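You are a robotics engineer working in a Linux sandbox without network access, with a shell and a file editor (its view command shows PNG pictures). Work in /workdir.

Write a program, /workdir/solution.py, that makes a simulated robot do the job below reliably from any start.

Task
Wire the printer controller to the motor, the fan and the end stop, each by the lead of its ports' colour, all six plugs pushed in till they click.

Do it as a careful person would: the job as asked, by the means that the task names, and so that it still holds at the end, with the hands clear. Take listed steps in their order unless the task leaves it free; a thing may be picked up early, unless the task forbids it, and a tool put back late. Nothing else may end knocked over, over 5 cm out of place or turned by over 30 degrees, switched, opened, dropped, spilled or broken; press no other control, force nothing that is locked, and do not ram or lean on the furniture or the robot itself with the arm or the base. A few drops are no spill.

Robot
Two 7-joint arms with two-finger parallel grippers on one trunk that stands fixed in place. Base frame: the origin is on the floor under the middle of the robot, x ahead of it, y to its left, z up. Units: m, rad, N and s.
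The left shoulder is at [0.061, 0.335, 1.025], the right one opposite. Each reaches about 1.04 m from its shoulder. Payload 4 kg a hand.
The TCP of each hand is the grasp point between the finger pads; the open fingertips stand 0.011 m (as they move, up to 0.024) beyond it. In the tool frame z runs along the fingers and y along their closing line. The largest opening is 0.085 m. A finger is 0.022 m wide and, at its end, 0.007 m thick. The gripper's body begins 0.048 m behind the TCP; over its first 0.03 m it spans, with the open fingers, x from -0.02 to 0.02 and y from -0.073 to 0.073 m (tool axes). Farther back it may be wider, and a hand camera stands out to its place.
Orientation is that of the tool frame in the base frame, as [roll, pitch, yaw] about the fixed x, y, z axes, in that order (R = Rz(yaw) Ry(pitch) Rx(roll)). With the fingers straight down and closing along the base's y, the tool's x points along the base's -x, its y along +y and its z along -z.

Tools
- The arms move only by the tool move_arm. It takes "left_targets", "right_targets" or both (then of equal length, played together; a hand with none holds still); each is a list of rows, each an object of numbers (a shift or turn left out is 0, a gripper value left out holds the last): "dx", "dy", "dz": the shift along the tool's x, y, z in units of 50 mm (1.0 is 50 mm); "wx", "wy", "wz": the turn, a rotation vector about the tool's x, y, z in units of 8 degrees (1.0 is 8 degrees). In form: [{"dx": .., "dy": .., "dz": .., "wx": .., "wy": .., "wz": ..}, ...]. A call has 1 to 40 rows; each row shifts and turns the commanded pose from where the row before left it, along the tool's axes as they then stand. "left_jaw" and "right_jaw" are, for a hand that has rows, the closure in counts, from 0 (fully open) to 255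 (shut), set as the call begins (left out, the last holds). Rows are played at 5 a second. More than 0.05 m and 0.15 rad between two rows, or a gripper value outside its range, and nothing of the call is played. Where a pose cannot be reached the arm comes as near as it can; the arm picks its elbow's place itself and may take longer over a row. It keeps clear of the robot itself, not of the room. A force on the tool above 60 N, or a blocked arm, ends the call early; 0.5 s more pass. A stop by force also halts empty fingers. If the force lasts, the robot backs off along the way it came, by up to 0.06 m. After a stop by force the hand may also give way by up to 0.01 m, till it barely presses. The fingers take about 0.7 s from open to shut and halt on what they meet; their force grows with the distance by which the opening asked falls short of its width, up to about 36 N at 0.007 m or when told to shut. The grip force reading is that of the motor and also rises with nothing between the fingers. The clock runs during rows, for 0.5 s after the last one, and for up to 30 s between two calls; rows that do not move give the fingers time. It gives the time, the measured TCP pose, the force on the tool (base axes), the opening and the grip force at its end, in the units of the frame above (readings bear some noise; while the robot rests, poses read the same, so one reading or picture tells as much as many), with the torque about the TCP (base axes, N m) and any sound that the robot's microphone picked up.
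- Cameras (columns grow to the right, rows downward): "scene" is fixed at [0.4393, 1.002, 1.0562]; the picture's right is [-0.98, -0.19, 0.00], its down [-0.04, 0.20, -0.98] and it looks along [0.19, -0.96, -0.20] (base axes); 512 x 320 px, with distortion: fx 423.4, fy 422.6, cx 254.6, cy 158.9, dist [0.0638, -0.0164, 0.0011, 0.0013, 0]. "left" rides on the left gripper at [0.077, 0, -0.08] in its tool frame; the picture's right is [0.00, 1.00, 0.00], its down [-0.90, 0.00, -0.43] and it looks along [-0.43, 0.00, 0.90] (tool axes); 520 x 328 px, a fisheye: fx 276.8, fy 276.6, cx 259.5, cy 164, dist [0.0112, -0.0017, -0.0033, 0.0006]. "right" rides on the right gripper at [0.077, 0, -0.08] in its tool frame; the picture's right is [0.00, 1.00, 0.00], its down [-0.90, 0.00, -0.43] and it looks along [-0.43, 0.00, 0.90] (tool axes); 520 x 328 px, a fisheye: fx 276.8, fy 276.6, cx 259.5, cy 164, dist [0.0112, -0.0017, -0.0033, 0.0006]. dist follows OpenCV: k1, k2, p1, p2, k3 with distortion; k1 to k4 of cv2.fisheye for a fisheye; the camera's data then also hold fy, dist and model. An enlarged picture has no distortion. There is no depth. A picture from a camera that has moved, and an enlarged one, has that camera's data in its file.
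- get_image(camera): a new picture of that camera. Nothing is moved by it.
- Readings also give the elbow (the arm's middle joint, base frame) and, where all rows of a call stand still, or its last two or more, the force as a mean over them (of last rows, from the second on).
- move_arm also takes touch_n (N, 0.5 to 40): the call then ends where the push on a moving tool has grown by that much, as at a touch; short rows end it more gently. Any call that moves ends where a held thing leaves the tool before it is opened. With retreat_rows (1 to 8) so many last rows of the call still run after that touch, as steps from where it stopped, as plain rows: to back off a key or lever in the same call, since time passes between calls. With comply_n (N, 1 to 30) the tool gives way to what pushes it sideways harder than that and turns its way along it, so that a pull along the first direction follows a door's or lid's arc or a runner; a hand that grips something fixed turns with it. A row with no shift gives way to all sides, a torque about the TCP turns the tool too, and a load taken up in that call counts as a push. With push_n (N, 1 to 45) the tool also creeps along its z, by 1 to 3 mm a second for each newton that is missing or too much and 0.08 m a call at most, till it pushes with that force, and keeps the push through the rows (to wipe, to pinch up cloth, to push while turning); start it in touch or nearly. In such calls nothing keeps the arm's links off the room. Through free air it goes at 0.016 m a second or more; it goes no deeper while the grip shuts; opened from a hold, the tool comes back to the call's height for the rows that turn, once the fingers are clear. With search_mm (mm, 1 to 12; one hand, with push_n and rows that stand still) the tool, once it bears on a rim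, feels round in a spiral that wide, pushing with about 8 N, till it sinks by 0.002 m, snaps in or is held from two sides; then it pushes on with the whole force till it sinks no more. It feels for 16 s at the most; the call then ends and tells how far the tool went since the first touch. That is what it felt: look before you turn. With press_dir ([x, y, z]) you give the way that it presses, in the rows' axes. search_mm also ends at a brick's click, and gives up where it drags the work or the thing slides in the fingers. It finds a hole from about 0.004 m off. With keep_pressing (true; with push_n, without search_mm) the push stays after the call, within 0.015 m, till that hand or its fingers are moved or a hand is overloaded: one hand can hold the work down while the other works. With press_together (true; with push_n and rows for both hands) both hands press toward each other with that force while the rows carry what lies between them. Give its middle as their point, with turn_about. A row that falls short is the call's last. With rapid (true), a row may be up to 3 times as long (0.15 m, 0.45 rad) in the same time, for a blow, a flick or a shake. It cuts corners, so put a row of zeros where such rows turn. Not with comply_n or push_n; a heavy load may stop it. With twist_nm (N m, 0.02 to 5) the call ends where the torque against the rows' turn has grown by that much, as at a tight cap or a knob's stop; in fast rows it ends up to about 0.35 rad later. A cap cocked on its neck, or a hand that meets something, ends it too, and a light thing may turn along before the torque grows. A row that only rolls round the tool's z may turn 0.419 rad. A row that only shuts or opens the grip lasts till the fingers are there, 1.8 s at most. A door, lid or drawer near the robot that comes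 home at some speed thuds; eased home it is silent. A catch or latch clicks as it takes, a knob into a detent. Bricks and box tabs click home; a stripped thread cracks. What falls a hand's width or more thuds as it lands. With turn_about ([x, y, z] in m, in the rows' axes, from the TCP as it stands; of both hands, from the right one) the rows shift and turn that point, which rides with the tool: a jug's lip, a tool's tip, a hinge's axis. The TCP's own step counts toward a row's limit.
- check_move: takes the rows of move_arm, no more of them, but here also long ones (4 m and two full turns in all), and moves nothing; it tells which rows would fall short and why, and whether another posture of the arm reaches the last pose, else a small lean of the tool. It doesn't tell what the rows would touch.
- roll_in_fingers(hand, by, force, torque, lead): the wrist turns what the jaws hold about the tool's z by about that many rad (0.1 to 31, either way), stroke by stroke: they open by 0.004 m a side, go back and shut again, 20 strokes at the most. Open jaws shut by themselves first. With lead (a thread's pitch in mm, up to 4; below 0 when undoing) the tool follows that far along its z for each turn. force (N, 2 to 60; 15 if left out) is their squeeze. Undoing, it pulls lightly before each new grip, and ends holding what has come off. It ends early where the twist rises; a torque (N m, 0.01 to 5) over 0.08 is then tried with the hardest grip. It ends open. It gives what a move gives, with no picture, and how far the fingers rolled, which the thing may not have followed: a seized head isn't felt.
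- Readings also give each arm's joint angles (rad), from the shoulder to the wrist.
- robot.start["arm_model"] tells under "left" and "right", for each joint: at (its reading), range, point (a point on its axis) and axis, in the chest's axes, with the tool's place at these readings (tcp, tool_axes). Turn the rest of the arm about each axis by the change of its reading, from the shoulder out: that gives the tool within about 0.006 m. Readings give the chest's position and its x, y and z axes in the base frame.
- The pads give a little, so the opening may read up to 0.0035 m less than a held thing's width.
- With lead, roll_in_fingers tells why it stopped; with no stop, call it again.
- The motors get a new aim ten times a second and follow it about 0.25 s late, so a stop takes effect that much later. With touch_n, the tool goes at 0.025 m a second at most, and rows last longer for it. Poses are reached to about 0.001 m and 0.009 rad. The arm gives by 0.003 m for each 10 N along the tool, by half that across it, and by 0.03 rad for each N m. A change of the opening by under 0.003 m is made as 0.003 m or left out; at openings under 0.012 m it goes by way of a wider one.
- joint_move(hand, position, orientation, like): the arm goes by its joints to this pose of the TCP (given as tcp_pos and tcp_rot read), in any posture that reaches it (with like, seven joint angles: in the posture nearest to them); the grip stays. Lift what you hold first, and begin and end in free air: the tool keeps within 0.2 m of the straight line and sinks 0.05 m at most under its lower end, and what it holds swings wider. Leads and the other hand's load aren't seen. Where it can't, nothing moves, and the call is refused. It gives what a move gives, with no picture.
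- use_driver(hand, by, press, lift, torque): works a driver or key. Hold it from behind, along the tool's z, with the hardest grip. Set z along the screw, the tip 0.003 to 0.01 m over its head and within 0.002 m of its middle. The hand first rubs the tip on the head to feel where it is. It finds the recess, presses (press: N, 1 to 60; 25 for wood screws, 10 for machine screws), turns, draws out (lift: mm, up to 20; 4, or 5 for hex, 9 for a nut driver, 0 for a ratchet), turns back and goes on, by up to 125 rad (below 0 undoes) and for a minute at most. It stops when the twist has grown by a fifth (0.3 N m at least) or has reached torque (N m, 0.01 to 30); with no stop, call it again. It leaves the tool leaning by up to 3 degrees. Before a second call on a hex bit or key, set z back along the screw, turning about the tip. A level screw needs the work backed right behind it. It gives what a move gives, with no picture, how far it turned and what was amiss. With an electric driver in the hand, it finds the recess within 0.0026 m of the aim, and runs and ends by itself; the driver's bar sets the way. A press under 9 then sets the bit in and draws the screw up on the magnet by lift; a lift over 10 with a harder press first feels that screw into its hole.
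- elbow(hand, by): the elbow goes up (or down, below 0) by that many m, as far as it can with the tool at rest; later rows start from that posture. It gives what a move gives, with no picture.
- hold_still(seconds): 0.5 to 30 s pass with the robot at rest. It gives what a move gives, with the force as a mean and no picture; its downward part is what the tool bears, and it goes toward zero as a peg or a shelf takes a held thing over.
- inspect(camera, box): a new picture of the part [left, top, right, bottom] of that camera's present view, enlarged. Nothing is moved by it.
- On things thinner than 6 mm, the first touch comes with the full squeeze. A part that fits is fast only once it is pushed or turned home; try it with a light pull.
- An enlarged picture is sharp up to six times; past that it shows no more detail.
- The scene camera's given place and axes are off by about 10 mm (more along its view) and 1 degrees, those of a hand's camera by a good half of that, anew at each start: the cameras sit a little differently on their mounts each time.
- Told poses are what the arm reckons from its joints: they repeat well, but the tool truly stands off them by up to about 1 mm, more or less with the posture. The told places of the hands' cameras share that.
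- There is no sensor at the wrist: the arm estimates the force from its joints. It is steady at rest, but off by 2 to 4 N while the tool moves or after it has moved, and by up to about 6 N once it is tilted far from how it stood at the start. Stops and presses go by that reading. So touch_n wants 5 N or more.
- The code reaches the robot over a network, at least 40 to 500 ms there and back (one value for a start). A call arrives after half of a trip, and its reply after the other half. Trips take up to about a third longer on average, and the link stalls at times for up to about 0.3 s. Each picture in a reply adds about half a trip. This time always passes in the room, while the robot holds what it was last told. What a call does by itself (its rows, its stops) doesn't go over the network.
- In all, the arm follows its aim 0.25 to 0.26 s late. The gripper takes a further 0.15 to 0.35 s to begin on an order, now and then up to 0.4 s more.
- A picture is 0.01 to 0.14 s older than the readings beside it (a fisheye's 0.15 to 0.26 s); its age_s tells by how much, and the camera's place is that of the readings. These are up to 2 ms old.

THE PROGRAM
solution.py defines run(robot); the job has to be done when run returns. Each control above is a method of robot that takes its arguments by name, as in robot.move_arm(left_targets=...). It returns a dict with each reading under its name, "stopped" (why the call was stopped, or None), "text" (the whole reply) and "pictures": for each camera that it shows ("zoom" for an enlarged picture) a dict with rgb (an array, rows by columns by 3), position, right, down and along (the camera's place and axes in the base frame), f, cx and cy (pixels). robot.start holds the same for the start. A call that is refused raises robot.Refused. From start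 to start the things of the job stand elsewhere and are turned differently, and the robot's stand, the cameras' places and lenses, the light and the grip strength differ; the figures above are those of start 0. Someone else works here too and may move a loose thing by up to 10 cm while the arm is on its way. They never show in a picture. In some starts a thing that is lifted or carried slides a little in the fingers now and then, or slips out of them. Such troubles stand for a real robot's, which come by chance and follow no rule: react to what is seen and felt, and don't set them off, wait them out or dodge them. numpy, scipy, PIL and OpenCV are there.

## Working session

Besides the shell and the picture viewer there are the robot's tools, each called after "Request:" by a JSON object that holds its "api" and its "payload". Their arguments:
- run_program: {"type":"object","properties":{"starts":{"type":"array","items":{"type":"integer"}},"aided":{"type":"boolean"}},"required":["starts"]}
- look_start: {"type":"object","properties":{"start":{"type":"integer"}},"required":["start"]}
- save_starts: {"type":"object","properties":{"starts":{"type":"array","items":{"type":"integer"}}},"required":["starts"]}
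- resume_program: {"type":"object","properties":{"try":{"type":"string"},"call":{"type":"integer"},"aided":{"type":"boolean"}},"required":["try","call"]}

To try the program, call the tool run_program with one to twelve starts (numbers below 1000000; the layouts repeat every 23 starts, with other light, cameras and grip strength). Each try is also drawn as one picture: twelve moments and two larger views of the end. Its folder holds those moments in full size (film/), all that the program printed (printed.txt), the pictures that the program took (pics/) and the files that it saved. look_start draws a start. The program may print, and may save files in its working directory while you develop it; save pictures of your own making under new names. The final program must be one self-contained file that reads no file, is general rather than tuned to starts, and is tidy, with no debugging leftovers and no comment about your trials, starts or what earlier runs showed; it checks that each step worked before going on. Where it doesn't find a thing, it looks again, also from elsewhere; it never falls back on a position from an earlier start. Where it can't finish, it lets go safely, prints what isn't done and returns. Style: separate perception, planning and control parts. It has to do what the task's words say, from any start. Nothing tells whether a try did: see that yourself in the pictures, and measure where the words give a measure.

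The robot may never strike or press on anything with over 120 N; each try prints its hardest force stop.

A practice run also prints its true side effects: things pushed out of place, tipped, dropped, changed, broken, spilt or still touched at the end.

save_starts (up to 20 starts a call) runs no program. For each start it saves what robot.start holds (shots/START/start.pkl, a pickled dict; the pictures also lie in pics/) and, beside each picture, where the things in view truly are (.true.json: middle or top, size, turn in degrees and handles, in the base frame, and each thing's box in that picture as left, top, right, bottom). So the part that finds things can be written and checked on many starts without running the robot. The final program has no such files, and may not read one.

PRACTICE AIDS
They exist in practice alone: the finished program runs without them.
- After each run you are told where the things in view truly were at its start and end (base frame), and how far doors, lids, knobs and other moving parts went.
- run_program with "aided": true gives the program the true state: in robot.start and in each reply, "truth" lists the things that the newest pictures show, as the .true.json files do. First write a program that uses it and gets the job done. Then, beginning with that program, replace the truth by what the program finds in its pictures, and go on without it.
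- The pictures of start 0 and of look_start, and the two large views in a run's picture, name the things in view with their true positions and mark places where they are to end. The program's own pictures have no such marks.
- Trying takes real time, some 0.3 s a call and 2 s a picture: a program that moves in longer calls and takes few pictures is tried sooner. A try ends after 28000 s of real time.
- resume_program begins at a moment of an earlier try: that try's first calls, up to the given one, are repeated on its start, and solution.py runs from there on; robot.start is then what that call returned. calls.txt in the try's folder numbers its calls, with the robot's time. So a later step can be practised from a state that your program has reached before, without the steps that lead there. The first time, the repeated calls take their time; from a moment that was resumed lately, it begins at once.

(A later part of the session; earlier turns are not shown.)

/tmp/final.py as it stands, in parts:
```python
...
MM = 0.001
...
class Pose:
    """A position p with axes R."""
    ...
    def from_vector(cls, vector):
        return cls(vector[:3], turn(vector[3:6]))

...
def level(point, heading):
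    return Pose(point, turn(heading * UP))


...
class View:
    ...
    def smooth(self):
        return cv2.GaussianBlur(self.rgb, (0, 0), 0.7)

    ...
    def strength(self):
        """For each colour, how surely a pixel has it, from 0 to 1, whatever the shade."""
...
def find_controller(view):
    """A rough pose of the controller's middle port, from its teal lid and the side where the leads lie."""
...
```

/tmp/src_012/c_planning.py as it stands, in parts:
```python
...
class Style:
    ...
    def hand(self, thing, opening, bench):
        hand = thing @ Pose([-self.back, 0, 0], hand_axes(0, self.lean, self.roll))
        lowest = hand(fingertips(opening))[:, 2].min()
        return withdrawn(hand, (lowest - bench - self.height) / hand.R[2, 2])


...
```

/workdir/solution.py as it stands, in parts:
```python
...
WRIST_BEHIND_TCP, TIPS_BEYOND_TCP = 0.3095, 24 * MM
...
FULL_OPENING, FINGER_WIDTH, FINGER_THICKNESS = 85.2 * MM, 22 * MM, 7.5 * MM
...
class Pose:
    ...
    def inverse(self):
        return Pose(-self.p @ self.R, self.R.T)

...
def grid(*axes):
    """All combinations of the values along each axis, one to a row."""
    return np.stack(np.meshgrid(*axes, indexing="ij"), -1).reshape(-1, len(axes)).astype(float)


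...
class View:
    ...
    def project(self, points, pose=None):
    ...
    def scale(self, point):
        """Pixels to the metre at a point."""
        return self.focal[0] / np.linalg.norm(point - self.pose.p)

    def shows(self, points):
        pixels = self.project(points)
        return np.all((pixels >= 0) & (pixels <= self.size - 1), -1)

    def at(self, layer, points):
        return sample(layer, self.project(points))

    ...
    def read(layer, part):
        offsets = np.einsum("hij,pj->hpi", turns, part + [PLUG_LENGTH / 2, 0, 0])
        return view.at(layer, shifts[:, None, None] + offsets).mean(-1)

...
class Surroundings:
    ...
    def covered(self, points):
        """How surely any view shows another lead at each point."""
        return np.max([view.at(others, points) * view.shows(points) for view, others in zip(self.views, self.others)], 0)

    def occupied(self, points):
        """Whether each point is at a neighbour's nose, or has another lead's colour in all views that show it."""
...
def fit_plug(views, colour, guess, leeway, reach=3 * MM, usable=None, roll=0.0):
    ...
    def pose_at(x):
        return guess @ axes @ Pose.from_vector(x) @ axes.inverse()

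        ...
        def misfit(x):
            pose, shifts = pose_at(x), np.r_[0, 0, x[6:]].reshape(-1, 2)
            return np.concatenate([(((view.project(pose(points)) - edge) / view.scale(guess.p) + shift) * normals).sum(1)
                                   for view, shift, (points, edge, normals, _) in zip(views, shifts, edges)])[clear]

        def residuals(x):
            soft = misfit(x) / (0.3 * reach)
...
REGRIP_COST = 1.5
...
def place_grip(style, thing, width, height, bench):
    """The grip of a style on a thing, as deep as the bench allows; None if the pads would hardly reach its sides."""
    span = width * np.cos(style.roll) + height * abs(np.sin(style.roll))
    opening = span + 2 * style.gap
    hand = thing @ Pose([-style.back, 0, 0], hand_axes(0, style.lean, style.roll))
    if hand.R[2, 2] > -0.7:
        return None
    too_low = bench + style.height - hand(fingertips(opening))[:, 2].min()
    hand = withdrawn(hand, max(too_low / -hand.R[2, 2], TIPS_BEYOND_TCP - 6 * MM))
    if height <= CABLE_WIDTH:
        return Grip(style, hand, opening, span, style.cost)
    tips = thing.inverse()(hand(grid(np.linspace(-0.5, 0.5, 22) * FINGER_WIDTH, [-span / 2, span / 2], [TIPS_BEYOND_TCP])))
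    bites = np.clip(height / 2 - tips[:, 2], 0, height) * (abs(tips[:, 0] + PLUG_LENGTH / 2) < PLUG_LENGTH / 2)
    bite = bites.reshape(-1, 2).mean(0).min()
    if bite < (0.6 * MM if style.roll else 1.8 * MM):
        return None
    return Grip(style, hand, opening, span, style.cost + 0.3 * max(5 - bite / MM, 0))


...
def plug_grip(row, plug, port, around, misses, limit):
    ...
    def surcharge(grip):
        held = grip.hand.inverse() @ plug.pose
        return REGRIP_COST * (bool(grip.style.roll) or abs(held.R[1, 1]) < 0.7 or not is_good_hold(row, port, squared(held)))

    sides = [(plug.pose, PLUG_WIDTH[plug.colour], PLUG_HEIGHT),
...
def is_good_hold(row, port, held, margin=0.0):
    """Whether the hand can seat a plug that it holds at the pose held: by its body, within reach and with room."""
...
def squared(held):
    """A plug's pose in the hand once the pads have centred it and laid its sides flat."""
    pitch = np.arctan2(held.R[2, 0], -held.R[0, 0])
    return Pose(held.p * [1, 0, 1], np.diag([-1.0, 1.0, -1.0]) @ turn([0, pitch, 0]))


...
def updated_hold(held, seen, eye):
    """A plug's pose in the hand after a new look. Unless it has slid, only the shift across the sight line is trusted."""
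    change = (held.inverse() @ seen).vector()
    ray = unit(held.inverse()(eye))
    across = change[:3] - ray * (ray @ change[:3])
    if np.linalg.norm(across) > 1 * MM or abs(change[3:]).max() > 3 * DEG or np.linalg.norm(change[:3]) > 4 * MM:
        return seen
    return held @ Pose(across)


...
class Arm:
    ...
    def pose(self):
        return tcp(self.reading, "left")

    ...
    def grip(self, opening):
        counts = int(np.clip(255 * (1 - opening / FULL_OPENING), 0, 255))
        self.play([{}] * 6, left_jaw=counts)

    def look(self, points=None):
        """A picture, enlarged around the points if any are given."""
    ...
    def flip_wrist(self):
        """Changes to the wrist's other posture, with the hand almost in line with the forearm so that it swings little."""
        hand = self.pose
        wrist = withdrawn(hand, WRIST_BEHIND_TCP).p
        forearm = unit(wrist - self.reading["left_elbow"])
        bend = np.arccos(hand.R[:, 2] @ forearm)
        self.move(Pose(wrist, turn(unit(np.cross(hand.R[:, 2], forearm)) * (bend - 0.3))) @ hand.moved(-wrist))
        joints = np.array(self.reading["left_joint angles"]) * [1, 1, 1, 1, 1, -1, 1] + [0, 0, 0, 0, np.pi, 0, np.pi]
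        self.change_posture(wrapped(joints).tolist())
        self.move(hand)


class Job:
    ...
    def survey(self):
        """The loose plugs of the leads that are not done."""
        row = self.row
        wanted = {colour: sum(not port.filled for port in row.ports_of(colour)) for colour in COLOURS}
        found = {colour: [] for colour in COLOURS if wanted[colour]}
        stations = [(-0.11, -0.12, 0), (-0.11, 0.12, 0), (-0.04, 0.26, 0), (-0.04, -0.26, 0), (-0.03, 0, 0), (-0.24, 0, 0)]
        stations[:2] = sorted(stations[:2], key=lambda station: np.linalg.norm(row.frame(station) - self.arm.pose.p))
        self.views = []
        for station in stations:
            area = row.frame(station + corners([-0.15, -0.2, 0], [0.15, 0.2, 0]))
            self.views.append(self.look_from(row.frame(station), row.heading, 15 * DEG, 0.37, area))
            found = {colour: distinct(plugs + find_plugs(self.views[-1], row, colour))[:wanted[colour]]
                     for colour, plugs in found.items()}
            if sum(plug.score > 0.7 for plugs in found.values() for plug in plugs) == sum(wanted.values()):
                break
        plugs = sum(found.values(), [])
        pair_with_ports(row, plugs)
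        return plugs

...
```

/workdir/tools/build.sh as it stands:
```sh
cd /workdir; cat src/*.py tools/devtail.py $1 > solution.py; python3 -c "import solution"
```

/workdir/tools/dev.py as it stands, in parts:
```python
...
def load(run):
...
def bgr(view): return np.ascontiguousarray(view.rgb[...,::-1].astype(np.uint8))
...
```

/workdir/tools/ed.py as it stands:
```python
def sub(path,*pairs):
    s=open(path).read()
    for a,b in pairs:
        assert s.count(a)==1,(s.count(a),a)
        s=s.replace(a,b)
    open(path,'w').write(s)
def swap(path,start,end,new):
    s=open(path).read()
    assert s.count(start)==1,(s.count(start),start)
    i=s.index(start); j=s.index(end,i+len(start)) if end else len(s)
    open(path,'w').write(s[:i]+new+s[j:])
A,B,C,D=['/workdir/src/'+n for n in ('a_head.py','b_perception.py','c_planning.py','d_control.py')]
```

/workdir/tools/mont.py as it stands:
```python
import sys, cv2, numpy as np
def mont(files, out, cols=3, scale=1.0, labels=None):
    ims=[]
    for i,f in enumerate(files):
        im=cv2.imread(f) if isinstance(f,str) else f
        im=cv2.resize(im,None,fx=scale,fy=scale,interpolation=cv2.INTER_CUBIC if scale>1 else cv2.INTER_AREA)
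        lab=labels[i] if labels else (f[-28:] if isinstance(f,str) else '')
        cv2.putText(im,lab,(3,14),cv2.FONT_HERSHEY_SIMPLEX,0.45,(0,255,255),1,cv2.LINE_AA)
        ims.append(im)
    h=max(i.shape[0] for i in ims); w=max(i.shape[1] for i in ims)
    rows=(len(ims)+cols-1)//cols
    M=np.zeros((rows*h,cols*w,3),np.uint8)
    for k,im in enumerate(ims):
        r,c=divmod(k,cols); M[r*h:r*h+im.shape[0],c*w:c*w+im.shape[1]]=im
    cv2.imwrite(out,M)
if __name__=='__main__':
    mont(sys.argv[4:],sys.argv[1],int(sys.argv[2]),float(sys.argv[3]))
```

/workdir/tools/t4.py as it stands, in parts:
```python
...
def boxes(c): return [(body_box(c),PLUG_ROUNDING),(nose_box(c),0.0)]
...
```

```bash
cd /workdir && python3 - <<'E'
exec(open('/workdir/tools/ed.py').read())
sub(B,('''        return np.max([view.at(others, points) * view.shows(points) for view, others in zip(self.views, self.others)], 0)
''','''        return np.max([view.at(others, points) * view.shows(points)
                       for view, others in zip(self.views, self.others)], 0)
'''),
('''            pose, shifts = pose_at(x), np.r_[0, 0, x[6:]].reshape(-1, 2)
            return np.concatenate([(((view.project(pose(points)) - edge) / view.scale(guess.p) + shift) * normals).sum(1)
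                                   for view, shift, (points, edge, normals, _) in zip(views, shifts, edges)])[clear]
''','''            pose, shifts = pose_at(x), np.r_[0, 0, x[6:]].reshape(-1, 2)
            offsets = [((view.project(pose(points)) - edge) / view.scale(guess.p) + shift) * normals
                       for view, shift, (points, edge, normals, _) in zip(views, shifts, edges)]
            return np.vstack(offsets).sum(1)[clear]
'''))
sub(C,('''    tips = thing.inverse()(hand(grid(np.linspace(-0.5, 0.5, 22) * FINGER_WIDTH, [-span / 2, span / 2], [TIPS_BEYOND_TCP])))
''','''    pad_ends = grid(np.linspace(-0.5, 0.5, 22) * FINGER_WIDTH, [-span / 2, span / 2], [TIPS_BEYOND_TCP])
    tips = thing.inverse()(hand(pad_ends))
'''),
('''        return REGRIP_COST * (bool(grip.style.roll) or abs(held.R[1, 1]) < 0.7 or not is_good_hold(row, port, squared(held)))
''','''        square = not grip.style.roll and abs(held.R[1, 1]) >= 0.7
        return 0 if square and is_good_hold(row, port, squared(held)) else REGRIP_COST
'''),
('''"""A plug's pose in the hand after a new look. Unless it has slid, only the shift across the sight line is trusted."""''',
 '''"""A plug's pose in the hand after a new look. Unless it has slid, only a shift across the sight line counts."""'''))
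sub(D,('''"""Changes to the wrist's other posture, with the hand almost in line with the forearm so that it swings little."""''',
'''"""Changes to the wrist's other posture, with the hand almost in line with the forearm, so it swings little."""'''),
('''        stations = [(-0.11, -0.12, 0), (-0.11, 0.12, 0), (-0.04, 0.26, 0), (-0.04, -0.26, 0), (-0.03, 0, 0), (-0.24, 0, 0)]
        stations[:2] = sorted(stations[:2], key=lambda station: np.linalg.norm(row.frame(station) - self.arm.pose.p))
''','''        stations = sorted([(-0.11, -0.12, 0), (-0.11, 0.12, 0)],
                          key=lambda station: np.linalg.norm(row.frame(station) - self.arm.pose.p))
        stations += [(-0.04, 0.26, 0), (-0.04, -0.26, 0), (-0.03, 0, 0), (-0.24, 0, 0)]
'''))
E
awk 'length>120{print FILENAME": "FNR": "length}' src/*.py; sh tools/build.sh; python3 -c "import ast;ast.parse(open('/workdir/solution.py').read())"
```

```text
(no output)
```

Request:
{"api": "run_program", "payload": {"starts": [1012,1013,1014,1015,1016,1017,1018,1019,1020,1021,1022,1023]}}

```text
start 1012: the program ran to its end; ended at 665 s after 291 calls; force stops 0; side effects: none; picture: runs/030_start1012/film.png
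truly, at the start (base frame, m): blue lead middle [0.669, 0.384, 0.743]; blue plug middle [0.731, 0.472, 0.745], turned -63.0 degrees; blue plug middle [0.776, 0.382, 0.745], turned -63.0 degrees; red lead middle [0.615, 0.229, 0.743]; red plug middle [0.708, 0.281, 0.745], turned -89.0 degrees; red plug middle [0.71, 0.181, 0.745], turned -89.0 degrees; yellow lead middle [0.475, 0.201, 0.74]; yellow plug middle [0.578, 0.238, 0.746], turned -101.0 degrees; yellow plug middle [0.558, 0.129, 0.745], turned -101.0 degrees; two way terminal block middle [0.558, -0.2, 0.75], turned -82.0 degrees; red stepper driver middle [0.638, -0.05, 0.751], turned -94.0 degrees; purple stepper driver middle [0.638, -0.105, 0.751], turned -78.0 degrees; four way terminal block middle [0.558, -0.26, 0.75], turned -96.0 degrees
truly, at the end (base frame, m): blue lead middle [0.644, 0.385, 0.757]; blue plug middle [0.736, 0.44, 0.774], turned -90.0 degrees; blue plug middle [0.736, 0.33, 0.774], turned -90.0 degrees; red lead middle [0.646, 0.21, 0.757]; red plug middle [0.736, 0.28, 0.774], turned -90.0 degrees; red plug middle [0.736, 0.14, 0.774], turned -90.0 degrees; yellow lead middle [0.647, 0.147, 0.759]; yellow plug middle [0.736, 0.23, 0.774], turned -90.0 degrees; yellow plug middle [0.736, 0.065, 0.774], turned -91.0 degrees; red stepper driver middle [0.638, -0.05, 0.751], turned -94.0 degrees; finned heat sink middle [0.558, -0.335, 0.748], turned -85.0 degrees; four way terminal block middle [0.558, -0.26, 0.75], turned -96.0 degrees; purple stepper driver middle [0.698, -0.05, 0.751], turned -99.0 degrees
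Setback: the blue plug was not found on a close look.
Setback: the blue plug was not found on a close look.
Setback: the fingers came down on something.
Setback: the fingers came down on something.
Done: all six plugs clicked and are seen to be home.

start 1013: the program ran to its end; ended at 486 s after 220 calls; force stops 0; side effects: none; picture: runs/030_start1013/film.png
truly, at the start (base frame, m): blue lead middle [0.558, 0.13, 0.744]; blue plug middle [0.507, 0.225, 0.745], turned 1.0 degrees; blue plug middle [0.607, 0.225, 0.746], turned 1.0 degrees; red lead middle [0.609, 0.199, 0.743]; red plug middle [0.544, 0.283, 0.745], turned 10.0 degrees; red plug middle [0.642, 0.3, 0.745], turned 10.0 degrees; yellow lead middle [0.834, 0.221, 0.743]; yellow plug middle [0.748, 0.29, 0.745], turned 21.0 degrees; yellow plug middle [0.851, 0.329, 0.745], turned 21.0 degrees
truly, at the end (base frame, m): blue lead middle [0.548, 0.255, 0.77]; blue plug middle [0.46, 0.336, 0.774], turned 1.0 degrees; blue plug middle [0.57, 0.336, 0.774], turned 1.0 degrees; red lead middle [0.681, 0.246, 0.763]; red plug middle [0.62, 0.336, 0.774], turned 0.0 degrees; red plug middle [0.76, 0.336, 0.774], turned 0.0 degrees; yellow lead middle [0.753, 0.247, 0.756]; yellow plug middle [0.67, 0.336, 0.774], turned 1.0 degrees; yellow plug middle [0.835, 0.336, 0.774], turned -1.0 degrees; red stepper driver middle [0.95, 0.238, 0.751], turned -4.0 degrees
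Done: all six plugs clicked and are seen to be home.

start 1014: the program ran to its end; ended at 593 s after 265 calls; force stops 0; side effects: none; picture: runs/030_start1014/film.png
truly, at the start (base frame, m): blue lead middle [0.622, 0.479, 0.743]; blue plug middle [0.722, 0.517, 0.745], turned -98.0 degrees; blue plug middle [0.709, 0.417, 0.745], turned -98.0 degrees; red lead middle [0.602, 0.312, 0.743]; red plug middle [0.702, 0.35, 0.745], turned -97.0 degrees; red plug middle [0.69, 0.251, 0.745], turned -97.0 degrees; yellow lead middle [0.566, 0.082, 0.743]; yellow plug middle [0.673, 0.107, 0.745], turned -107.0 degrees; yellow plug middle [0.641, 0.002, 0.745], turned -107.0 degrees; two way terminal block middle [0.558, -0.2, 0.75], turned -82.0 degrees; red stepper driver middle [0.638, -0.05, 0.751], turned -94.0 degrees; purple stepper driver middle [0.638, -0.105, 0.751], turned -78.0 degrees; four way terminal block middle [0.558, -0.26, 0.75], turned -96.0 degrees; purple stepper driver middle [0.698, -0.05, 0.751], turned -99.0 degrees; purple stepper driver middle [0.698, -0.105, 0.751], turned -84.0 degrees; finned heat sink middle [0.558, -0.335, 0.748], turned -85.0 degrees
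truly, at the end (base frame, m): blue lead middle [0.644, 0.385, 0.757]; blue plug middle [0.737, 0.44, 0.774], turned -90.0 degrees; blue plug middle [0.737, 0.33, 0.774], turned -90.0 degrees; red lead middle [0.646, 0.21, 0.756]; red plug middle [0.736, 0.28, 0.774], turned -90.0 degrees; red plug middle [0.736, 0.14, 0.773], turned -90.0 degrees; yellow lead middle [0.647, 0.147, 0.758]; yellow plug middle [0.736, 0.229, 0.774], turned -90.0 degrees; yellow plug middle [0.736, 0.065, 0.774], turned -90.0 degrees; red stepper driver middle [0.638, -0.05, 0.751], turned -94.0 degrees; finned heat sink middle [0.558, -0.335, 0.748], turned -85.0 degrees; four way terminal block middle [0.558, -0.26, 0.75], turned -96.0 degrees; purple stepper driver middle [0.698, -0.05, 0.751], turned -99.0 degrees
Done: all six plugs clicked and are seen to be home.

start 1015: the program ran to its end; ended at 502 s after 218 calls; force stops 0; side effects: none; picture: runs/030_start1015/film.png
truly, at the start (base frame, m): blue lead middle [0.403, 0.186, 0.744]; blue plug middle [0.403, 0.293, 0.745], turned -29.0 degrees; blue plug middle [0.492, 0.245, 0.746], turned -27.0 degrees; red lead middle [0.494, 0.214, 0.743]; red plug middle [0.487, 0.32, 0.745], turned -24.0 degrees; red plug middle [0.578, 0.279, 0.745], turned -24.0 degrees; yellow lead middle [0.697, 0.143, 0.743]; yellow plug middle [0.651, 0.243, 0.745], turned -5.0 degrees; yellow plug middle [0.76, 0.233, 0.745], turned -5.0 degrees
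truly, at the end (base frame, m): blue lead middle [0.546, 0.255, 0.762]; blue plug middle [0.46, 0.336, 0.774], turned 0.0 degrees; blue plug middle [0.571, 0.336, 0.775], turned 2.0 degrees; red lead middle [0.679, 0.248, 0.757]; red plug middle [0.62, 0.336, 0.774], turned -1.0 degrees; red plug middle [0.76, 0.336, 0.774], turned 0.0 degrees; yellow lead middle [0.753, 0.247, 0.756]; yellow plug middle [0.67, 0.336, 0.774], turned 0.0 degrees; yellow plug middle [0.835, 0.336, 0.774], turned 0.0 degrees; red stepper driver middle [0.95, 0.238, 0.751], turned -4.0 degrees; purple stepper driver middle [0.95, 0.298, 0.751], turned -9.0 degrees
Done: all six plugs clicked and are seen to be home.

start 1016: the program ran to its end; ended at 540 s after 234 calls; force stops 0; side effects: none; picture: runs/030_start1016/film.png
truly, at the start (base frame, m): blue lead middle [0.567, 0.452, 0.743]; blue plug middle [0.673, 0.446, 0.745], turned -121.0 degrees; blue plug middle [0.622, 0.361, 0.745], turned -121.0 degrees; red lead middle [0.586, 0.278, 0.744]; red plug middle [0.683, 0.323, 0.745], turned -93.0 degrees; red plug middle [0.677, 0.223, 0.746], turned -93.0 degrees; yellow lead middle [0.638, 0.172, 0.743]; yellow plug middle [0.682, 0.273, 0.745], turned -54.0 degrees; yellow plug middle [0.747, 0.184, 0.745], turned -54.0 degrees; red stepper driver middle [0.638, -0.05, 0.751], turned -94.0 degrees; two way terminal block middle [0.558, -0.2, 0.75], turned -82.0 degrees; purple stepper driver middle [0.638, -0.105, 0.751], turned -78.0 degrees
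truly, at the end (base frame, m): blue lead middle [0.645, 0.386, 0.755]; blue plug middle [0.737, 0.44, 0.774], turned -90.0 degrees; blue plug middle [0.737, 0.33, 0.774], turned -90.0 degrees; red lead middle [0.646, 0.209, 0.757]; red plug middle [0.736, 0.28, 0.774], turned -90.0 degrees; red plug middle [0.736, 0.14, 0.774], turned -90.0 degrees; yellow lead middle [0.647, 0.151, 0.758]; yellow plug middle [0.736, 0.229, 0.774], turned -90.0 degrees; yellow plug middle [0.736, 0.064, 0.774], turned -90.0 degrees; red stepper driver middle [0.638, -0.05, 0.751], turned -94.0 degrees; finned heat sink middle [0.558, -0.335, 0.748], turned -85.0 degrees; four way terminal block middle [0.558, -0.26, 0.75], turned -96.0 degrees; purple stepper driver middle [0.698, -0.05, 0.751], turned -99.0 degrees
Done: all six plugs clicked and are seen to be home.

start 1017: the program ran to its end; ended at 593 s after 268 calls; force stops 0; side effects: none; picture: runs/030_start1017/film.png
truly, at the start (base frame, m): blue lead middle [0.441, 0.176, 0.743]; blue plug middle [0.415, 0.28, 0.745], turned -14.0 degrees; blue plug middle [0.512, 0.256, 0.745], turned -14.0 degrees; red lead middle [0.62, 0.114, 0.743]; red plug middle [0.594, 0.218, 0.745], turned -14.0 degrees; red plug middle [0.691, 0.193, 0.745], turned -14.0 degrees; yellow lead middle [0.692, 0.066, 0.744]; yellow plug middle [0.626, 0.162, 0.745], turned 8.0 degrees; yellow plug middle [0.735, 0.158, 0.745], turned 11.0 degrees
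truly, at the end (base frame, m): blue lead middle [0.515, 0.144, 0.757]; blue plug middle [0.46, 0.236, 0.774], turned 0.0 degrees; blue plug middle [0.57, 0.236, 0.774], turned 0.0 degrees; red lead middle [0.691, 0.146, 0.757]; red plug middle [0.62, 0.236, 0.774], turned 0.0 degrees; red plug middle [0.76, 0.236, 0.774], turned 0.0 degrees; yellow lead middle [0.752, 0.147, 0.758]; yellow plug middle [0.67, 0.236, 0.774], turned 0.0 degrees; yellow plug middle [0.835, 0.236, 0.774], turned -1.0 degrees; red stepper driver middle [0.95, 0.138, 0.751], turned -4.0 degrees
Done: all six plugs clicked and are seen to be home.

start 1018: the program ran to its end; ended at 43 s after 18 calls; force stops 0; side effects: none; picture: runs/030_start1018/film.png
truly, at the start (base frame, m): blue lead middle [0.491, 0.263, 0.742]; blue plug middle [0.561, 0.344, 0.745], turned -69.0 degrees; blue plug middle [0.597, 0.25, 0.746], turned -69.0 degrees; red lead middle [0.622, 0.231, 0.743]; red plug middle [0.702, 0.263, 0.745], turned -78.0 degrees; red plug middle [0.722, 0.165, 0.745], turned -79.0 degrees; yellow lead middle [0.62, 0.076, 0.743]; yellow plug middle [0.716, 0.13, 0.745], turned -91.0 degrees; yellow plug middle [0.714, 0.02, 0.745], turned -91.0 degrees; two way terminal block middle [0.558, -0.2, 0.75], turned -82.0 degrees; red stepper driver middle [0.638, -0.05, 0.751], turned -94.0 degrees; purple stepper driver middle [0.638, -0.105, 0.751], turned -78.0 degrees; four way terminal block middle [0.558, -0.26, 0.75], turned -96.0 degrees; purple stepper driver middle [0.698, -0.05, 0.751], turned -99.0 degrees; purple stepper driver middle [0.698, -0.105, 0.751], turned -84.0 degrees
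truly, at the end (base frame, m): blue lead middle [0.491, 0.263, 0.742]; blue plug middle [0.561, 0.344, 0.745], turned -69.0 degrees; blue plug middle [0.597, 0.25, 0.746], turned -69.0 degrees; red lead middle [0.622, 0.231, 0.743]; red plug middle [0.702, 0.263, 0.745], turned -78.0 degrees; red plug middle [0.722, 0.165, 0.745], turned -79.0 degrees; yellow lead middle [0.62, 0.076, 0.743]; yellow plug middle [0.716, 0.13, 0.745], turned -91.0 degrees; yellow plug middle [0.714, 0.02, 0.745], turned -91.0 degrees; purple stepper driver middle [0.638, -0.105, 0.751], turned -78.0 degrees; red stepper driver middle [0.638, -0.05, 0.751], turned -94.0 degrees; two way terminal block middle [0.558, -0.2, 0.75], turned -82.0 degrees; purple stepper driver middle [0.698, -0.105, 0.751], turned -84.0 degrees; purple stepper driver middle [0.698, -0.05, 0.751], turned -99.0 degrees; four way terminal block middle [0.558, -0.26, 0.75], turned -96.0 degrees; finned heat sink middle [0.558, -0.335, 0.748], turned -85.0 degrees
Stopped: the boxes were not found.
Not done: no lead is wired.

start 1019: the program ran to its end; ended at 538 s after 218 calls; force stops 0; side effects: none; picture: runs/030_start1019/film.png
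truly, at the start (base frame, m): blue lead middle [0.6, 0.398, 0.743]; blue plug middle [0.664, 0.468, 0.745], turned -60.0 degrees; blue plug middle [0.715, 0.381, 0.745], turned -60.0 degrees; red lead middle [0.55, 0.304, 0.743]; red plug middle [0.646, 0.352, 0.745], turned -91.0 degrees; red plug middle [0.644, 0.252, 0.745], turned -91.0 degrees; yellow lead middle [0.57, 0.007, 0.743]; yellow plug middle [0.619, 0.105, 0.745], turned -57.0 degrees; yellow plug middle [0.68, 0.013, 0.745], turned -57.0 degrees; finned heat sink middle [0.558, -0.335, 0.748], turned -85.0 degrees; four way terminal block middle [0.558, -0.26, 0.75], turned -96.0 degrees; two way terminal block middle [0.558, -0.2, 0.75], turned -82.0 degrees
truly, at the end (base frame, m): blue lead middle [0.648, 0.405, 0.758]; blue plug middle [0.737, 0.44, 0.774], turned -90.0 degrees; blue plug middle [0.737, 0.33, 0.774], turned -90.0 degrees; red lead middle [0.646, 0.21, 0.757]; red plug middle [0.736, 0.28, 0.774], turned -90.0 degrees; red plug middle [0.736, 0.14, 0.774], turned -90.0 degrees; yellow lead middle [0.647, 0.148, 0.758]; yellow plug middle [0.737, 0.229, 0.774], turned -90.0 degrees; yellow plug middle [0.736, 0.065, 0.774], turned -90.0 degrees; finned heat sink middle [0.558, -0.335, 0.748], turned -85.0 degrees; red stepper driver middle [0.638, -0.05, 0.751], turned -94.0 degrees; four way terminal block middle [0.558, -0.26, 0.75], turned -96.0 degrees; purple stepper driver middle [0.698, -0.05, 0.751], turned -99.0 degrees
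Setback: the yellow plug was not found on a close look.
Done: all six plugs clicked and are seen to be home.

start 1020: the program ran to its end; ended at 719 s after 302 calls; force stops 0; side effects: none; picture: runs/030_start1020/film.png
truly, at the start (base frame, m): blue lead middle [0.614, 0.077, 0.743]; blue plug middle [0.551, 0.163, 0.745], turned 8.0 degrees; blue plug middle [0.65, 0.177, 0.745], turned 8.0 degrees; red lead middle [0.593, 0.154, 0.749]; red plug middle [0.544, 0.249, 0.745], turned -3.0 degrees; red plug middle [0.644, 0.244, 0.746], turned -3.0 degrees; yellow lead middle [0.801, 0.171, 0.743]; yellow plug middle [0.731, 0.255, 0.745], turned 10.0 degrees; yellow plug middle [0.839, 0.274, 0.745], turned 10.0 degrees
truly, at the end (base frame, m): blue lead middle [0.516, 0.194, 0.757]; blue plug middle [0.46, 0.286, 0.774], turned 0.0 degrees; blue plug middle [0.57, 0.286, 0.774], turned 0.0 degrees; red lead middle [0.691, 0.196, 0.762]; red plug middle [0.62, 0.286, 0.774], turned 0.0 degrees; red plug middle [0.76, 0.286, 0.774], turned 0.0 degrees; yellow lead middle [0.752, 0.197, 0.757]; yellow plug middle [0.67, 0.286, 0.774], turned 1.0 degrees; yellow plug middle [0.835, 0.286, 0.774], turned -1.0 degrees; red stepper driver middle [0.95, 0.188, 0.751], turned -4.0 degrees
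Setback: the red plug was not seen well between the fingers.
Done: all six plugs clicked and are seen to be home.

start 1021: the program ran to its end; ended at 528 s after 251 calls; force stops 0; side effects: none; picture: runs/030_start1021/film.png
truly, at the start (base frame, m): blue lead middle [0.474, 0.043, 0.743]; blue plug middle [0.399, 0.118, 0.745], turned 17.0 degrees; blue plug middle [0.495, 0.148, 0.745], turned 17.0 degrees; red lead middle [0.551, 0.131, 0.743]; red plug middle [0.51, 0.237, 0.745], turned -15.0 degrees; red plug middle [0.606, 0.212, 0.745], turned -15.0 degrees; yellow lead middle [0.769, 0.09, 0.743]; yellow plug middle [0.744, 0.197, 0.745], turned -17.0 degrees; yellow plug middle [0.849, 0.165, 0.745], turned -17.0 degrees
truly, at the end (base frame, m): blue lead middle [0.514, 0.144, 0.758]; blue plug middle [0.46, 0.236, 0.774], turned -1.0 degrees; blue plug middle [0.57, 0.236, 0.774], turned 0.0 degrees; red lead middle [0.703, 0.147, 0.758]; red plug middle [0.62, 0.236, 0.774], turned 0.0 degrees; red plug middle [0.76, 0.236, 0.774], turned 0.0 degrees; yellow lead middle [0.752, 0.147, 0.756]; yellow plug middle [0.67, 0.236, 0.774], turned 0.0 degrees; yellow plug middle [0.835, 0.236, 0.774], turned -1.0 degrees; red stepper driver middle [0.95, 0.138, 0.751], turned -4.0 degrees
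Done: all six plugs clicked and are seen to be home.

start 1022: the program ran to its end; ended at 826 s after 370 calls; force stops 0; side effects: none; picture: runs/030_start1022/film.png
truly, at the start (base frame, m): blue lead middle [0.525, 0.166, 0.743]; blue plug middle [0.448, 0.24, 0.745], turned 18.0 degrees; blue plug middle [0.543, 0.271, 0.745], turned 18.0 degrees; red lead middle [0.605, 0.162, 0.745]; red plug middle [0.595, 0.261, 0.746], turned -27.0 degrees; red plug middle [0.693, 0.235, 0.745], turned -28.0 degrees; yellow lead middle [0.862, 0.149, 0.743]; yellow plug middle [0.765, 0.202, 0.745], turned 31.0 degrees; yellow plug middle [0.859, 0.259, 0.745], turned 31.0 degrees
truly, at the end (base frame, m): blue lead middle [0.515, 0.244, 0.758]; blue plug middle [0.46, 0.336, 0.774], turned 0.0 degrees; blue plug middle [0.57, 0.336, 0.774], turned 0.0 degrees; red lead middle [0.69, 0.246, 0.758]; red plug middle [0.62, 0.336, 0.774], turned 0.0 degrees; red plug middle [0.76, 0.336, 0.774], turned 0.0 degrees; yellow lead middle [0.752, 0.247, 0.756]; yellow plug middle [0.67, 0.336, 0.773], turned 0.0 degrees; yellow plug middle [0.835, 0.336, 0.774], turned -1.0 degrees; red stepper driver middle [0.95, 0.238, 0.751], turned -4.0 degrees; purple stepper driver middle [0.95, 0.298, 0.751], turned -9.0 degrees
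Setback: the yellow plug slid too far in the fingers.
Setback: the yellow plug was not seen well between the fingers.
Setback: the yellow plug slid too far in the fingers.
Done: all six plugs clicked and are seen to be home.

start 1023: the program ran to its end; ended at 460 s after 208 calls; force stops 0; side effects: none; picture: runs/030_start1023/film.png
truly, at the start (base frame, m): blue lead middle [0.589, 0.507, 0.743]; blue plug middle [0.694, 0.489, 0.745], turned -128.0 degrees; blue plug middle [0.633, 0.41, 0.745], turned -128.0 degrees; red lead middle [0.624, 0.188, 0.743]; red plug middle [0.683, 0.276, 0.745], turned -62.0 degrees; red plug middle [0.73, 0.188, 0.745], turned -62.0 degrees; yellow lead middle [0.605, 0.055, 0.743]; yellow plug middle [0.702, 0.107, 0.745], turned -92.0 degrees; yellow plug middle [0.699, -0.003, 0.745], turned -92.0 degrees; two way terminal block middle [0.558, -0.2, 0.75], turned -82.0 degrees; red stepper driver middle [0.638, -0.05, 0.751], turned -94.0 degrees; purple stepper driver middle [0.638, -0.105, 0.751], turned -78.0 degrees; four way terminal block middle [0.558, -0.26, 0.75], turned -96.0 degrees; purple stepper driver middle [0.698, -0.05, 0.751], turned -99.0 degrees; purple stepper driver middle [0.698, -0.105, 0.751], turned -84.0 degrees; finned heat sink middle [0.558, -0.335, 0.748], turned -85.0 degrees
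truly, at the end (base frame, m): blue lead middle [0.644, 0.385, 0.757]; blue plug middle [0.736, 0.44, 0.774], turned -90.0 degrees; blue plug middle [0.736, 0.33, 0.773], turned -90.0 degrees; red lead middle [0.646, 0.21, 0.757]; red plug middle [0.736, 0.28, 0.774], turned -90.0 degrees; red plug middle [0.736, 0.14, 0.774], turned -90.0 degrees; yellow lead middle [0.647, 0.147, 0.759]; yellow plug middle [0.736, 0.23, 0.774], turned -89.0 degrees; yellow plug middle [0.736, 0.065, 0.774], turned -91.0 degrees; red stepper driver middle [0.638, -0.05, 0.751], turned -94.0 degrees; finned heat sink middle [0.558, -0.335, 0.748], turned -85.0 degrees; four way terminal block middle [0.558, -0.26, 0.75], turned -96.0 degrees; purple stepper driver middle [0.698, -0.05, 0.751], turned -99.0 degrees
Done: all six plugs clicked and are seen to be home.
```

```bash
cd /workdir && grep -v -E '^\s*#[0-9]+ t' runs/030_start1018/out.txt | cut -c1-200; python3 - <<'E'
exec(open('/workdir/tools/dev.py').read())
L=load('030_start1018'); ks=sorted(L); print(ks)
v=L[ks[0]]['view']
ims=[bgr(L[k]['view']) for k in ks[:3]]+[np.dstack([(v.strength['teal']*255).astype(np.uint8)]*3)]
cv2.imwrite('view/a.png',np.vstack([np.hstack(ims[:2]),np.hstack(ims[2:])]))
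E
```

```text
 > find_boxes( )
   #10 get_image 
   = find_controller() -> None 0.0s
   #12 get_image 
   = find_controller() -> None 0.0s
   #14 get_image 
   = find_controller() -> None 0.0s
   #16 get_image 
   = find_controller() -> None 0.0s
   #18 get_image 
   = find_controller() -> None 0.0s
 ! find_boxes Setback('the boxes were not found')
[10, 12, 14, 16, 18]
```

View /workdir/view/a.png

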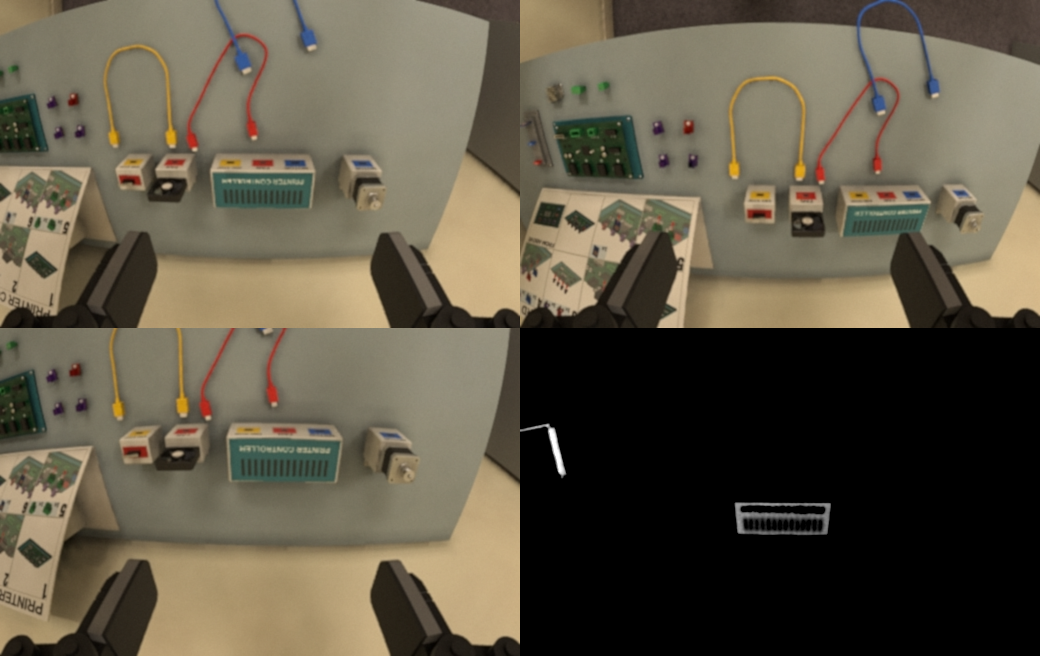

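```bash
cd /workdir && cat > tools/cast.py <<'E'
exec(open('/workdir/tools/dev.py').read())
from multiprocessing import Pool
def one(d):
    try: L=load(d[5:])
    except Exception as e: return None
    ks=sorted(L); row=L[ks[-1]]['row']
    if not ks or ks[0]>15: return None
    v=L[ks[0]]['view']
    if v.fisheye is None: return None
    c=row.boxes['controller'] if row else level([0.748,0.28,0.774],0)
    mount=Pose.from_vector(L[ks[-1]]['mount']); v.pose=v.told@mount
    pts=c(grid(np.array([8,20,35,50,62])*MM,np.array([-70,-68,68,70])*MM,[28*MM]))
    px=np.stack([v.at(v.smooth[...,k],pts) for k in range(3)],-1); lid=np.median(px,0)
    pts=c(grid(np.linspace(-.15,-.03,8),np.linspace(-.25,.25,20),[-34*MM]))
    bench=np.median(np.stack([v.at(v.smooth[...,k],pts) for k in range(3)],-1),0)
    h=L[ks[0]]['hand']
    pts=h(grid([0,-4*MM,4*MM],np.array([-1,1])*42.6*MM,np.array([-10,-5,0,5])*MM))
    fin=np.median(np.stack([v.at(v.smooth[...,k],pts) for k in range(3)],-1),0)
    return d[5:],lid,bench,fin,np.median(v.at(v.strength['teal'],c(grid(np.array([8,20,35,50,62])*MM,np.array([-70,-68,68,70])*MM,[28*MM])))), find_controller(v) is not None, c.heading
seen={}
for d in sorted(glob.glob('runs/0*_start*')): 
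    if os.path.exists(d+'/log.pkl') and d[5:8] not in ('029',): seen[d.split('start')[1]]=d
with Pool(4) as P: R=[r for r in P.map(one,list(seen.values())) if r]
for n,lid,b,f,s,ok,h in sorted(R,key=lambda r:r[2][2]/r[2][0]):
    print(f"{n:14} {'A' if abs(h)<1 else 'B'} lid {lid.round()} r/g {lid[0]/lid[1]:.2f} b/g {lid[2]/lid[1]:.2f} | bench {b.round()} r/g {b[0]/b[1]:.2f} b/g {b[2]/b[1]:.2f} | fin r/g {f[0]/f[1]:.2f} b/g {f[2]/f[1]:.2f} teal {s:.2f} {ok}")
E
python3 tools/cast.py
```

```text
multiprocessing.pool.RemoteTraceback: 
"""
Traceback (most recent call last):
  File "/workdir/tools/cast.py", line 6, in one
    ks=sorted(L); row=L[ks[-1]]['row']
                        ~~^^^^
IndexError: list index out of range
"""

The above exception was the direct cause of the following exception:

Traceback (most recent call last):
  File "/workdir/tools/cast.py", line 23, in <module>
    with Pool(4) as P: R=[r for r in P.map(one,list(seen.values())) if r]
                                     ~~~~~^^^^^^^^^^^^^^^^^^^^^^^^^
IndexError: list index out of range
```

```bash
cd /workdir && sed -i 's/    ks=sorted(L); row=L\[ks\[-1\]\]\[.row.\]/    ks=sorted(L)\n    if not ks: return None\n    row=L[ks[-1]]["row"]/' tools/cast.py && python3 tools/cast.py
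```

```text
030_start1020  B lid [ 70. 110.  95.] r/g 0.64 b/g 0.87 | bench [168. 156. 130.] r/g 1.08 b/g 0.84 | fin r/g 1.20 b/g 0.72 teal 0.62 True
028_start536   A lid [ 73. 106.  91.] r/g 0.69 b/g 0.86 | bench [155. 147. 123.] r/g 1.05 b/g 0.83 | fin r/g 1.16 b/g 0.74 teal 0.42 True
022_start323   B lid [ 71. 109.  93.] r/g 0.65 b/g 0.85 | bench [160. 151. 127.] r/g 1.06 b/g 0.84 | fin r/g 1.17 b/g 0.72 teal 0.53 True
030_start1018  A lid [66. 91. 79.] r/g 0.72 b/g 0.86 | bench [134. 126. 106.] r/g 1.06 b/g 0.84 | fin r/g 1.04 b/g 0.82 teal 0.12 False
017_start26    B lid [ 65. 102.  87.] r/g 0.64 b/g 0.86 | bench [146. 142. 117.] r/g 1.03 b/g 0.83 | fin r/g 1.13 b/g 0.72 teal 0.62 True
028_start517   A lid [ 66. 100.  89.] r/g 0.66 b/g 0.89 | bench [146. 138. 118.] r/g 1.06 b/g 0.85 | fin r/g 1.16 b/g 0.74 teal 0.48 True
030_start1021  B lid [44. 90. 81.] r/g 0.49 b/g 0.90 | bench [137. 132. 111.] r/g 1.03 b/g 0.84 | fin r/g 1.12 b/g 0.72 teal 1.00 True
020_start41    B lid [49. 97. 85.] r/g 0.50 b/g 0.88 | bench [145. 140. 118.] r/g 1.04 b/g 0.84 | fin r/g 1.14 b/g 0.73 teal 1.00 True
028_start316   B lid [61. 97. 83.] r/g 0.63 b/g 0.85 | bench [140. 138. 114.] r/g 1.01 b/g 0.82 | fin r/g 1.12 b/g 0.72 teal 0.62 True
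020_start25    A lid [65. 96. 83.] r/g 0.68 b/g 0.86 | bench [137. 134. 112.] r/g 1.02 b/g 0.84 | fin r/g 1.11 b/g 0.71 teal 0.46 True
018_start44    B lid [44. 89. 82.] r/g 0.49 b/g 0.92 | bench [132. 128. 109.] r/g 1.03 b/g 0.85 | fin r/g 1.12 b/g 0.74 teal 1.00 True
028_start401   B lid [ 70. 107.  95.] r/g 0.65 b/g 0.88 | bench [160. 155. 133.] r/g 1.03 b/g 0.86 | fin r/g 1.14 b/g 0.74 teal 0.57 True
022_start35    A lid [ 79. 118. 106.] r/g 0.67 b/g 0.89 | bench [169. 160. 140.] r/g 1.05 b/g 0.87 | fin r/g 1.14 b/g 0.78 teal 0.52 True
028_start520   A lid [54. 87. 75.] r/g 0.62 b/g 0.87 | bench [123. 121. 103.] r/g 1.02 b/g 0.84 | fin r/g 1.11 b/g 0.74 teal 0.66 True
022_start458   B lid [ 56. 114. 103.] r/g 0.50 b/g 0.91 | bench [169. 162. 142.] r/g 1.04 b/g 0.87 | fin r/g 1.14 b/g 0.74 teal 1.00 True
016_start0     A lid [ 69. 103.  91.] r/g 0.66 b/g 0.88 | bench [152. 149. 127.] r/g 1.02 b/g 0.85 | fin r/g 1.13 b/g 0.75 teal 0.49 True
020_start49    B lid [ 69. 108.  95.] r/g 0.64 b/g 0.88 | bench [153. 151. 129.] r/g 1.02 b/g 0.85 | fin r/g 1.12 b/g 0.76 teal 0.64 True
017_start198   A lid [ 60. 101.  85.] r/g 0.59 b/g 0.84 | bench [131. 135. 110.] r/g 0.97 b/g 0.82 | fin r/g 1.05 b/g 0.71 teal 0.74 True
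028_start522   B lid [40. 82. 75.] r/g 0.49 b/g 0.91 | bench [127. 125. 107.] r/g 1.01 b/g 0.85 | fin r/g 1.12 b/g 0.73 teal 1.00 True
022_start377   B lid [47. 97. 90.] r/g 0.49 b/g 0.93 | bench [147. 143. 124.] r/g 1.03 b/g 0.87 | fin r/g 1.11 b/g 0.75 teal 1.00 True
030_start1016  A lid [ 67. 104.  91.] r/g 0.65 b/g 0.87 | bench [149. 147. 126.] r/g 1.01 b/g 0.86 | fin r/g 1.12 b/g 0.77 teal 0.52 True
015_start9     B lid [44. 84. 77.] r/g 0.53 b/g 0.91 | bench [121. 120. 102.] r/g 1.00 b/g 0.85 | fin r/g 1.08 b/g 0.72 teal 0.95 True
017_start125   B lid [ 64. 104.  92.] r/g 0.62 b/g 0.88 | bench [150. 151. 128.] r/g 1.00 b/g 0.85 | fin r/g 1.09 b/g 0.73 teal 0.68 True
030_start1019  A lid [61. 97. 86.] r/g 0.63 b/g 0.89 | bench [140. 137. 119.] r/g 1.02 b/g 0.87 | fin r/g 1.13 b/g 0.76 teal 0.63 True
020_start258   B lid [47. 95. 86.] r/g 0.49 b/g 0.91 | bench [143. 142. 122.] r/g 1.01 b/g 0.86 | fin r/g 1.10 b/g 0.75 teal 1.00 True
016_start5     B lid [46. 96. 87.] r/g 0.48 b/g 0.91 | bench [141. 141. 121.] r/g 1.00 b/g 0.85 | fin r/g 1.10 b/g 0.75 teal 1.00 True
018_start39    B lid [ 50. 104.  95.] r/g 0.48 b/g 0.91 | bench [157. 157. 134.] r/g 1.00 b/g 0.86 | fin r/g 1.10 b/g 0.74 teal 1.00 True
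028_start506   A lid [ 71. 111.  99.] r/g 0.64 b/g 0.89 | bench [154. 152. 132.] r/g 1.01 b/g 0.87 | fin r/g 1.11 b/g 0.76 teal 0.54 True
022_start289   B lid [43. 93. 86.] r/g 0.47 b/g 0.93 | bench [138. 139. 118.] r/g 0.99 b/g 0.85 | fin r/g 1.10 b/g 0.76 teal 1.00 True
028_start518   A lid [60. 98. 86.] r/g 0.61 b/g 0.88 | bench [134. 135. 115.] r/g 0.99 b/g 0.85 | fin r/g 1.08 b/g 0.75 teal 0.70 True
022_start42    B lid [ 82. 128. 117.] r/g 0.65 b/g 0.91 | bench [179. 174. 154.] r/g 1.03 b/g 0.89 | fin r/g 1.13 b/g 0.77 teal 0.48 True
017_start52    A lid [59. 94. 86.] r/g 0.63 b/g 0.91 | bench [137. 135. 119.] r/g 1.02 b/g 0.88 | fin r/g 1.11 b/g 0.77 teal 0.58 True
017_start173   A lid [49. 82. 74.] r/g 0.60 b/g 0.90 | bench [113. 114.  98.] r/g 0.99 b/g 0.86 | fin r/g 1.08 b/g 0.77 teal 0.73 True
030_start1022  B lid [53. 87. 80.] r/g 0.60 b/g 0.91 | bench [130. 129. 113.] r/g 1.01 b/g 0.88 | fin r/g 1.12 b/g 0.77 teal 0.72 True
016_start13    B lid [48. 92. 88.] r/g 0.53 b/g 0.96 | bench [137. 133. 120.] r/g 1.03 b/g 0.90 | fin r/g 1.11 b/g 0.77 teal 0.89 True
020_start27    A lid [ 66. 106.  97.] r/g 0.62 b/g 0.91 | bench [146. 144. 128.] r/g 1.02 b/g 0.89 | fin r/g 1.13 b/g 0.78 teal 0.66 True
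020_start230   A lid [ 64. 103.  92.] r/g 0.62 b/g 0.89 | bench [142. 143. 124.] r/g 0.99 b/g 0.86 | fin r/g 1.08 b/g 0.76 teal 0.66 True
016_start17    B lid [ 76. 120. 109.] r/g 0.63 b/g 0.91 | bench [168. 165. 147.] r/g 1.02 b/g 0.89 | fin r/g 1.11 b/g 0.78 teal 0.66 True
028_start508   A lid [62. 98. 88.] r/g 0.63 b/g 0.90 | bench [136. 135. 119.] r/g 1.01 b/g 0.88 | fin r/g 1.09 b/g 0.76 teal 0.64 True
011_start4     A lid [55. 88. 79.] r/g 0.63 b/g 0.90 | bench [120. 121. 105.] r/g 0.99 b/g 0.87 | fin r/g 1.08 b/g 0.76 teal 0.61 True
017_start76    A lid [54. 89. 81.] r/g 0.61 b/g 0.90 | bench [125. 125. 110.] r/g 1.01 b/g 0.88 | fin r/g 1.10 b/g 0.77 teal 0.69 True
030_start1023  A lid [ 69. 106.  97.] r/g 0.65 b/g 0.92 | bench [149. 145. 131.] r/g 1.02 b/g 0.90 | fin r/g 1.12 b/g 0.79 teal 0.52 True
018_start29    A lid [ 59. 100.  89.] r/g 0.59 b/g 0.89 | bench [140. 141. 124.] r/g 0.99 b/g 0.88 | fin r/g 1.07 b/g 0.76 teal 0.81 True
030_start1012  A lid [64. 98. 91.] r/g 0.65 b/g 0.93 | bench [140. 137. 123.] r/g 1.02 b/g 0.90 | fin r/g 1.12 b/g 0.79 teal 0.49 True
028_start503   A lid [ 74. 121. 106.] r/g 0.61 b/g 0.88 | bench [161. 163. 143.] r/g 0.99 b/g 0.88 | fin r/g 1.07 b/g 0.76 teal 0.70 True
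022_start353   B lid [56. 99. 89.] r/g 0.57 b/g 0.90 | bench [143. 147. 127.] r/g 0.97 b/g 0.87 | fin r/g 1.07 b/g 0.75 teal 0.89 True
015_start1     B lid [ 71. 108.  97.] r/g 0.66 b/g 0.90 | bench [150. 147. 134.] r/g 1.02 b/g 0.91 | fin r/g 1.11 b/g 0.76 teal 0.63 True
022_start38    A lid [58. 97. 87.] r/g 0.60 b/g 0.90 | bench [131. 135. 118.] r/g 0.97 b/g 0.88 | fin r/g 1.06 b/g 0.77 teal 0.69 True
017_start149   A lid [61. 98. 90.] r/g 0.62 b/g 0.92 | bench [132. 134. 120.] r/g 0.99 b/g 0.89 | fin r/g 1.06 b/g 0.79 teal 0.61 True
030_start1015  B lid [ 60. 103.  93.] r/g 0.58 b/g 0.90 | bench [138. 143. 125.] r/g 0.97 b/g 0.88 | fin r/g 1.05 b/g 0.77 teal 0.83 True
018_start43    A lid [ 64. 104.  94.] r/g 0.62 b/g 0.90 | bench [143. 145. 130.] r/g 0.99 b/g 0.89 | fin r/g 1.08 b/g 0.78 teal 0.65 True
030_start1017  B lid [45. 95. 92.] r/g 0.48 b/g 0.97 | bench [135. 135. 124.] r/g 1.00 b/g 0.92 | fin r/g 1.09 b/g 0.79 teal 1.00 True
010_start2     A lid [ 68. 110. 103.] r/g 0.61 b/g 0.94 | bench [153. 153. 141.] r/g 1.00 b/g 0.92 | fin r/g 1.08 b/g 0.81 teal 0.67 True
022_start430   B lid [ 50. 101.  99.] r/g 0.50 b/g 0.98 | bench [146. 145. 135.] r/g 1.01 b/g 0.93 | fin r/g 1.10 b/g 0.80 teal 1.00 True
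030_start1014  A lid [ 62. 103.  96.] r/g 0.60 b/g 0.94 | bench [138. 143. 128.] r/g 0.97 b/g 0.90 | fin r/g 1.05 b/g 0.79 teal 0.72 True
030_start1013  B lid [ 81. 128. 124.] r/g 0.63 b/g 0.97 | bench [176. 174. 165.] r/g 1.01 b/g 0.95 | fin r/g 1.10 b/g 0.82 teal 0.61 True
028_start512   A lid [63. 91. 86.] r/g 0.70 b/g 0.94 | bench [115. 119. 108.] r/g 0.97 b/g 0.91 | fin r/g 1.04 b/g 0.81 teal 0.38 True
017_start100   B lid [40. 76. 73.] r/g 0.52 b/g 0.96 | bench [112. 116. 105.] r/g 0.96 b/g 0.90 | fin r/g 1.04 b/g 0.79 teal 0.99 True
028_start510   A lid [ 65. 111. 106.] r/g 0.59 b/g 0.95 | bench [147. 153. 139.] r/g 0.96 b/g 0.91 | fin r/g 1.03 b/g 0.81 teal 0.76 True
022_start45    B lid [ 59. 114. 111.] r/g 0.52 b/g 0.97 | bench [156. 167. 156.] r/g 0.93 b/g 0.94 | fin r/g 1.02 b/g 0.84 teal 0.99 True
```

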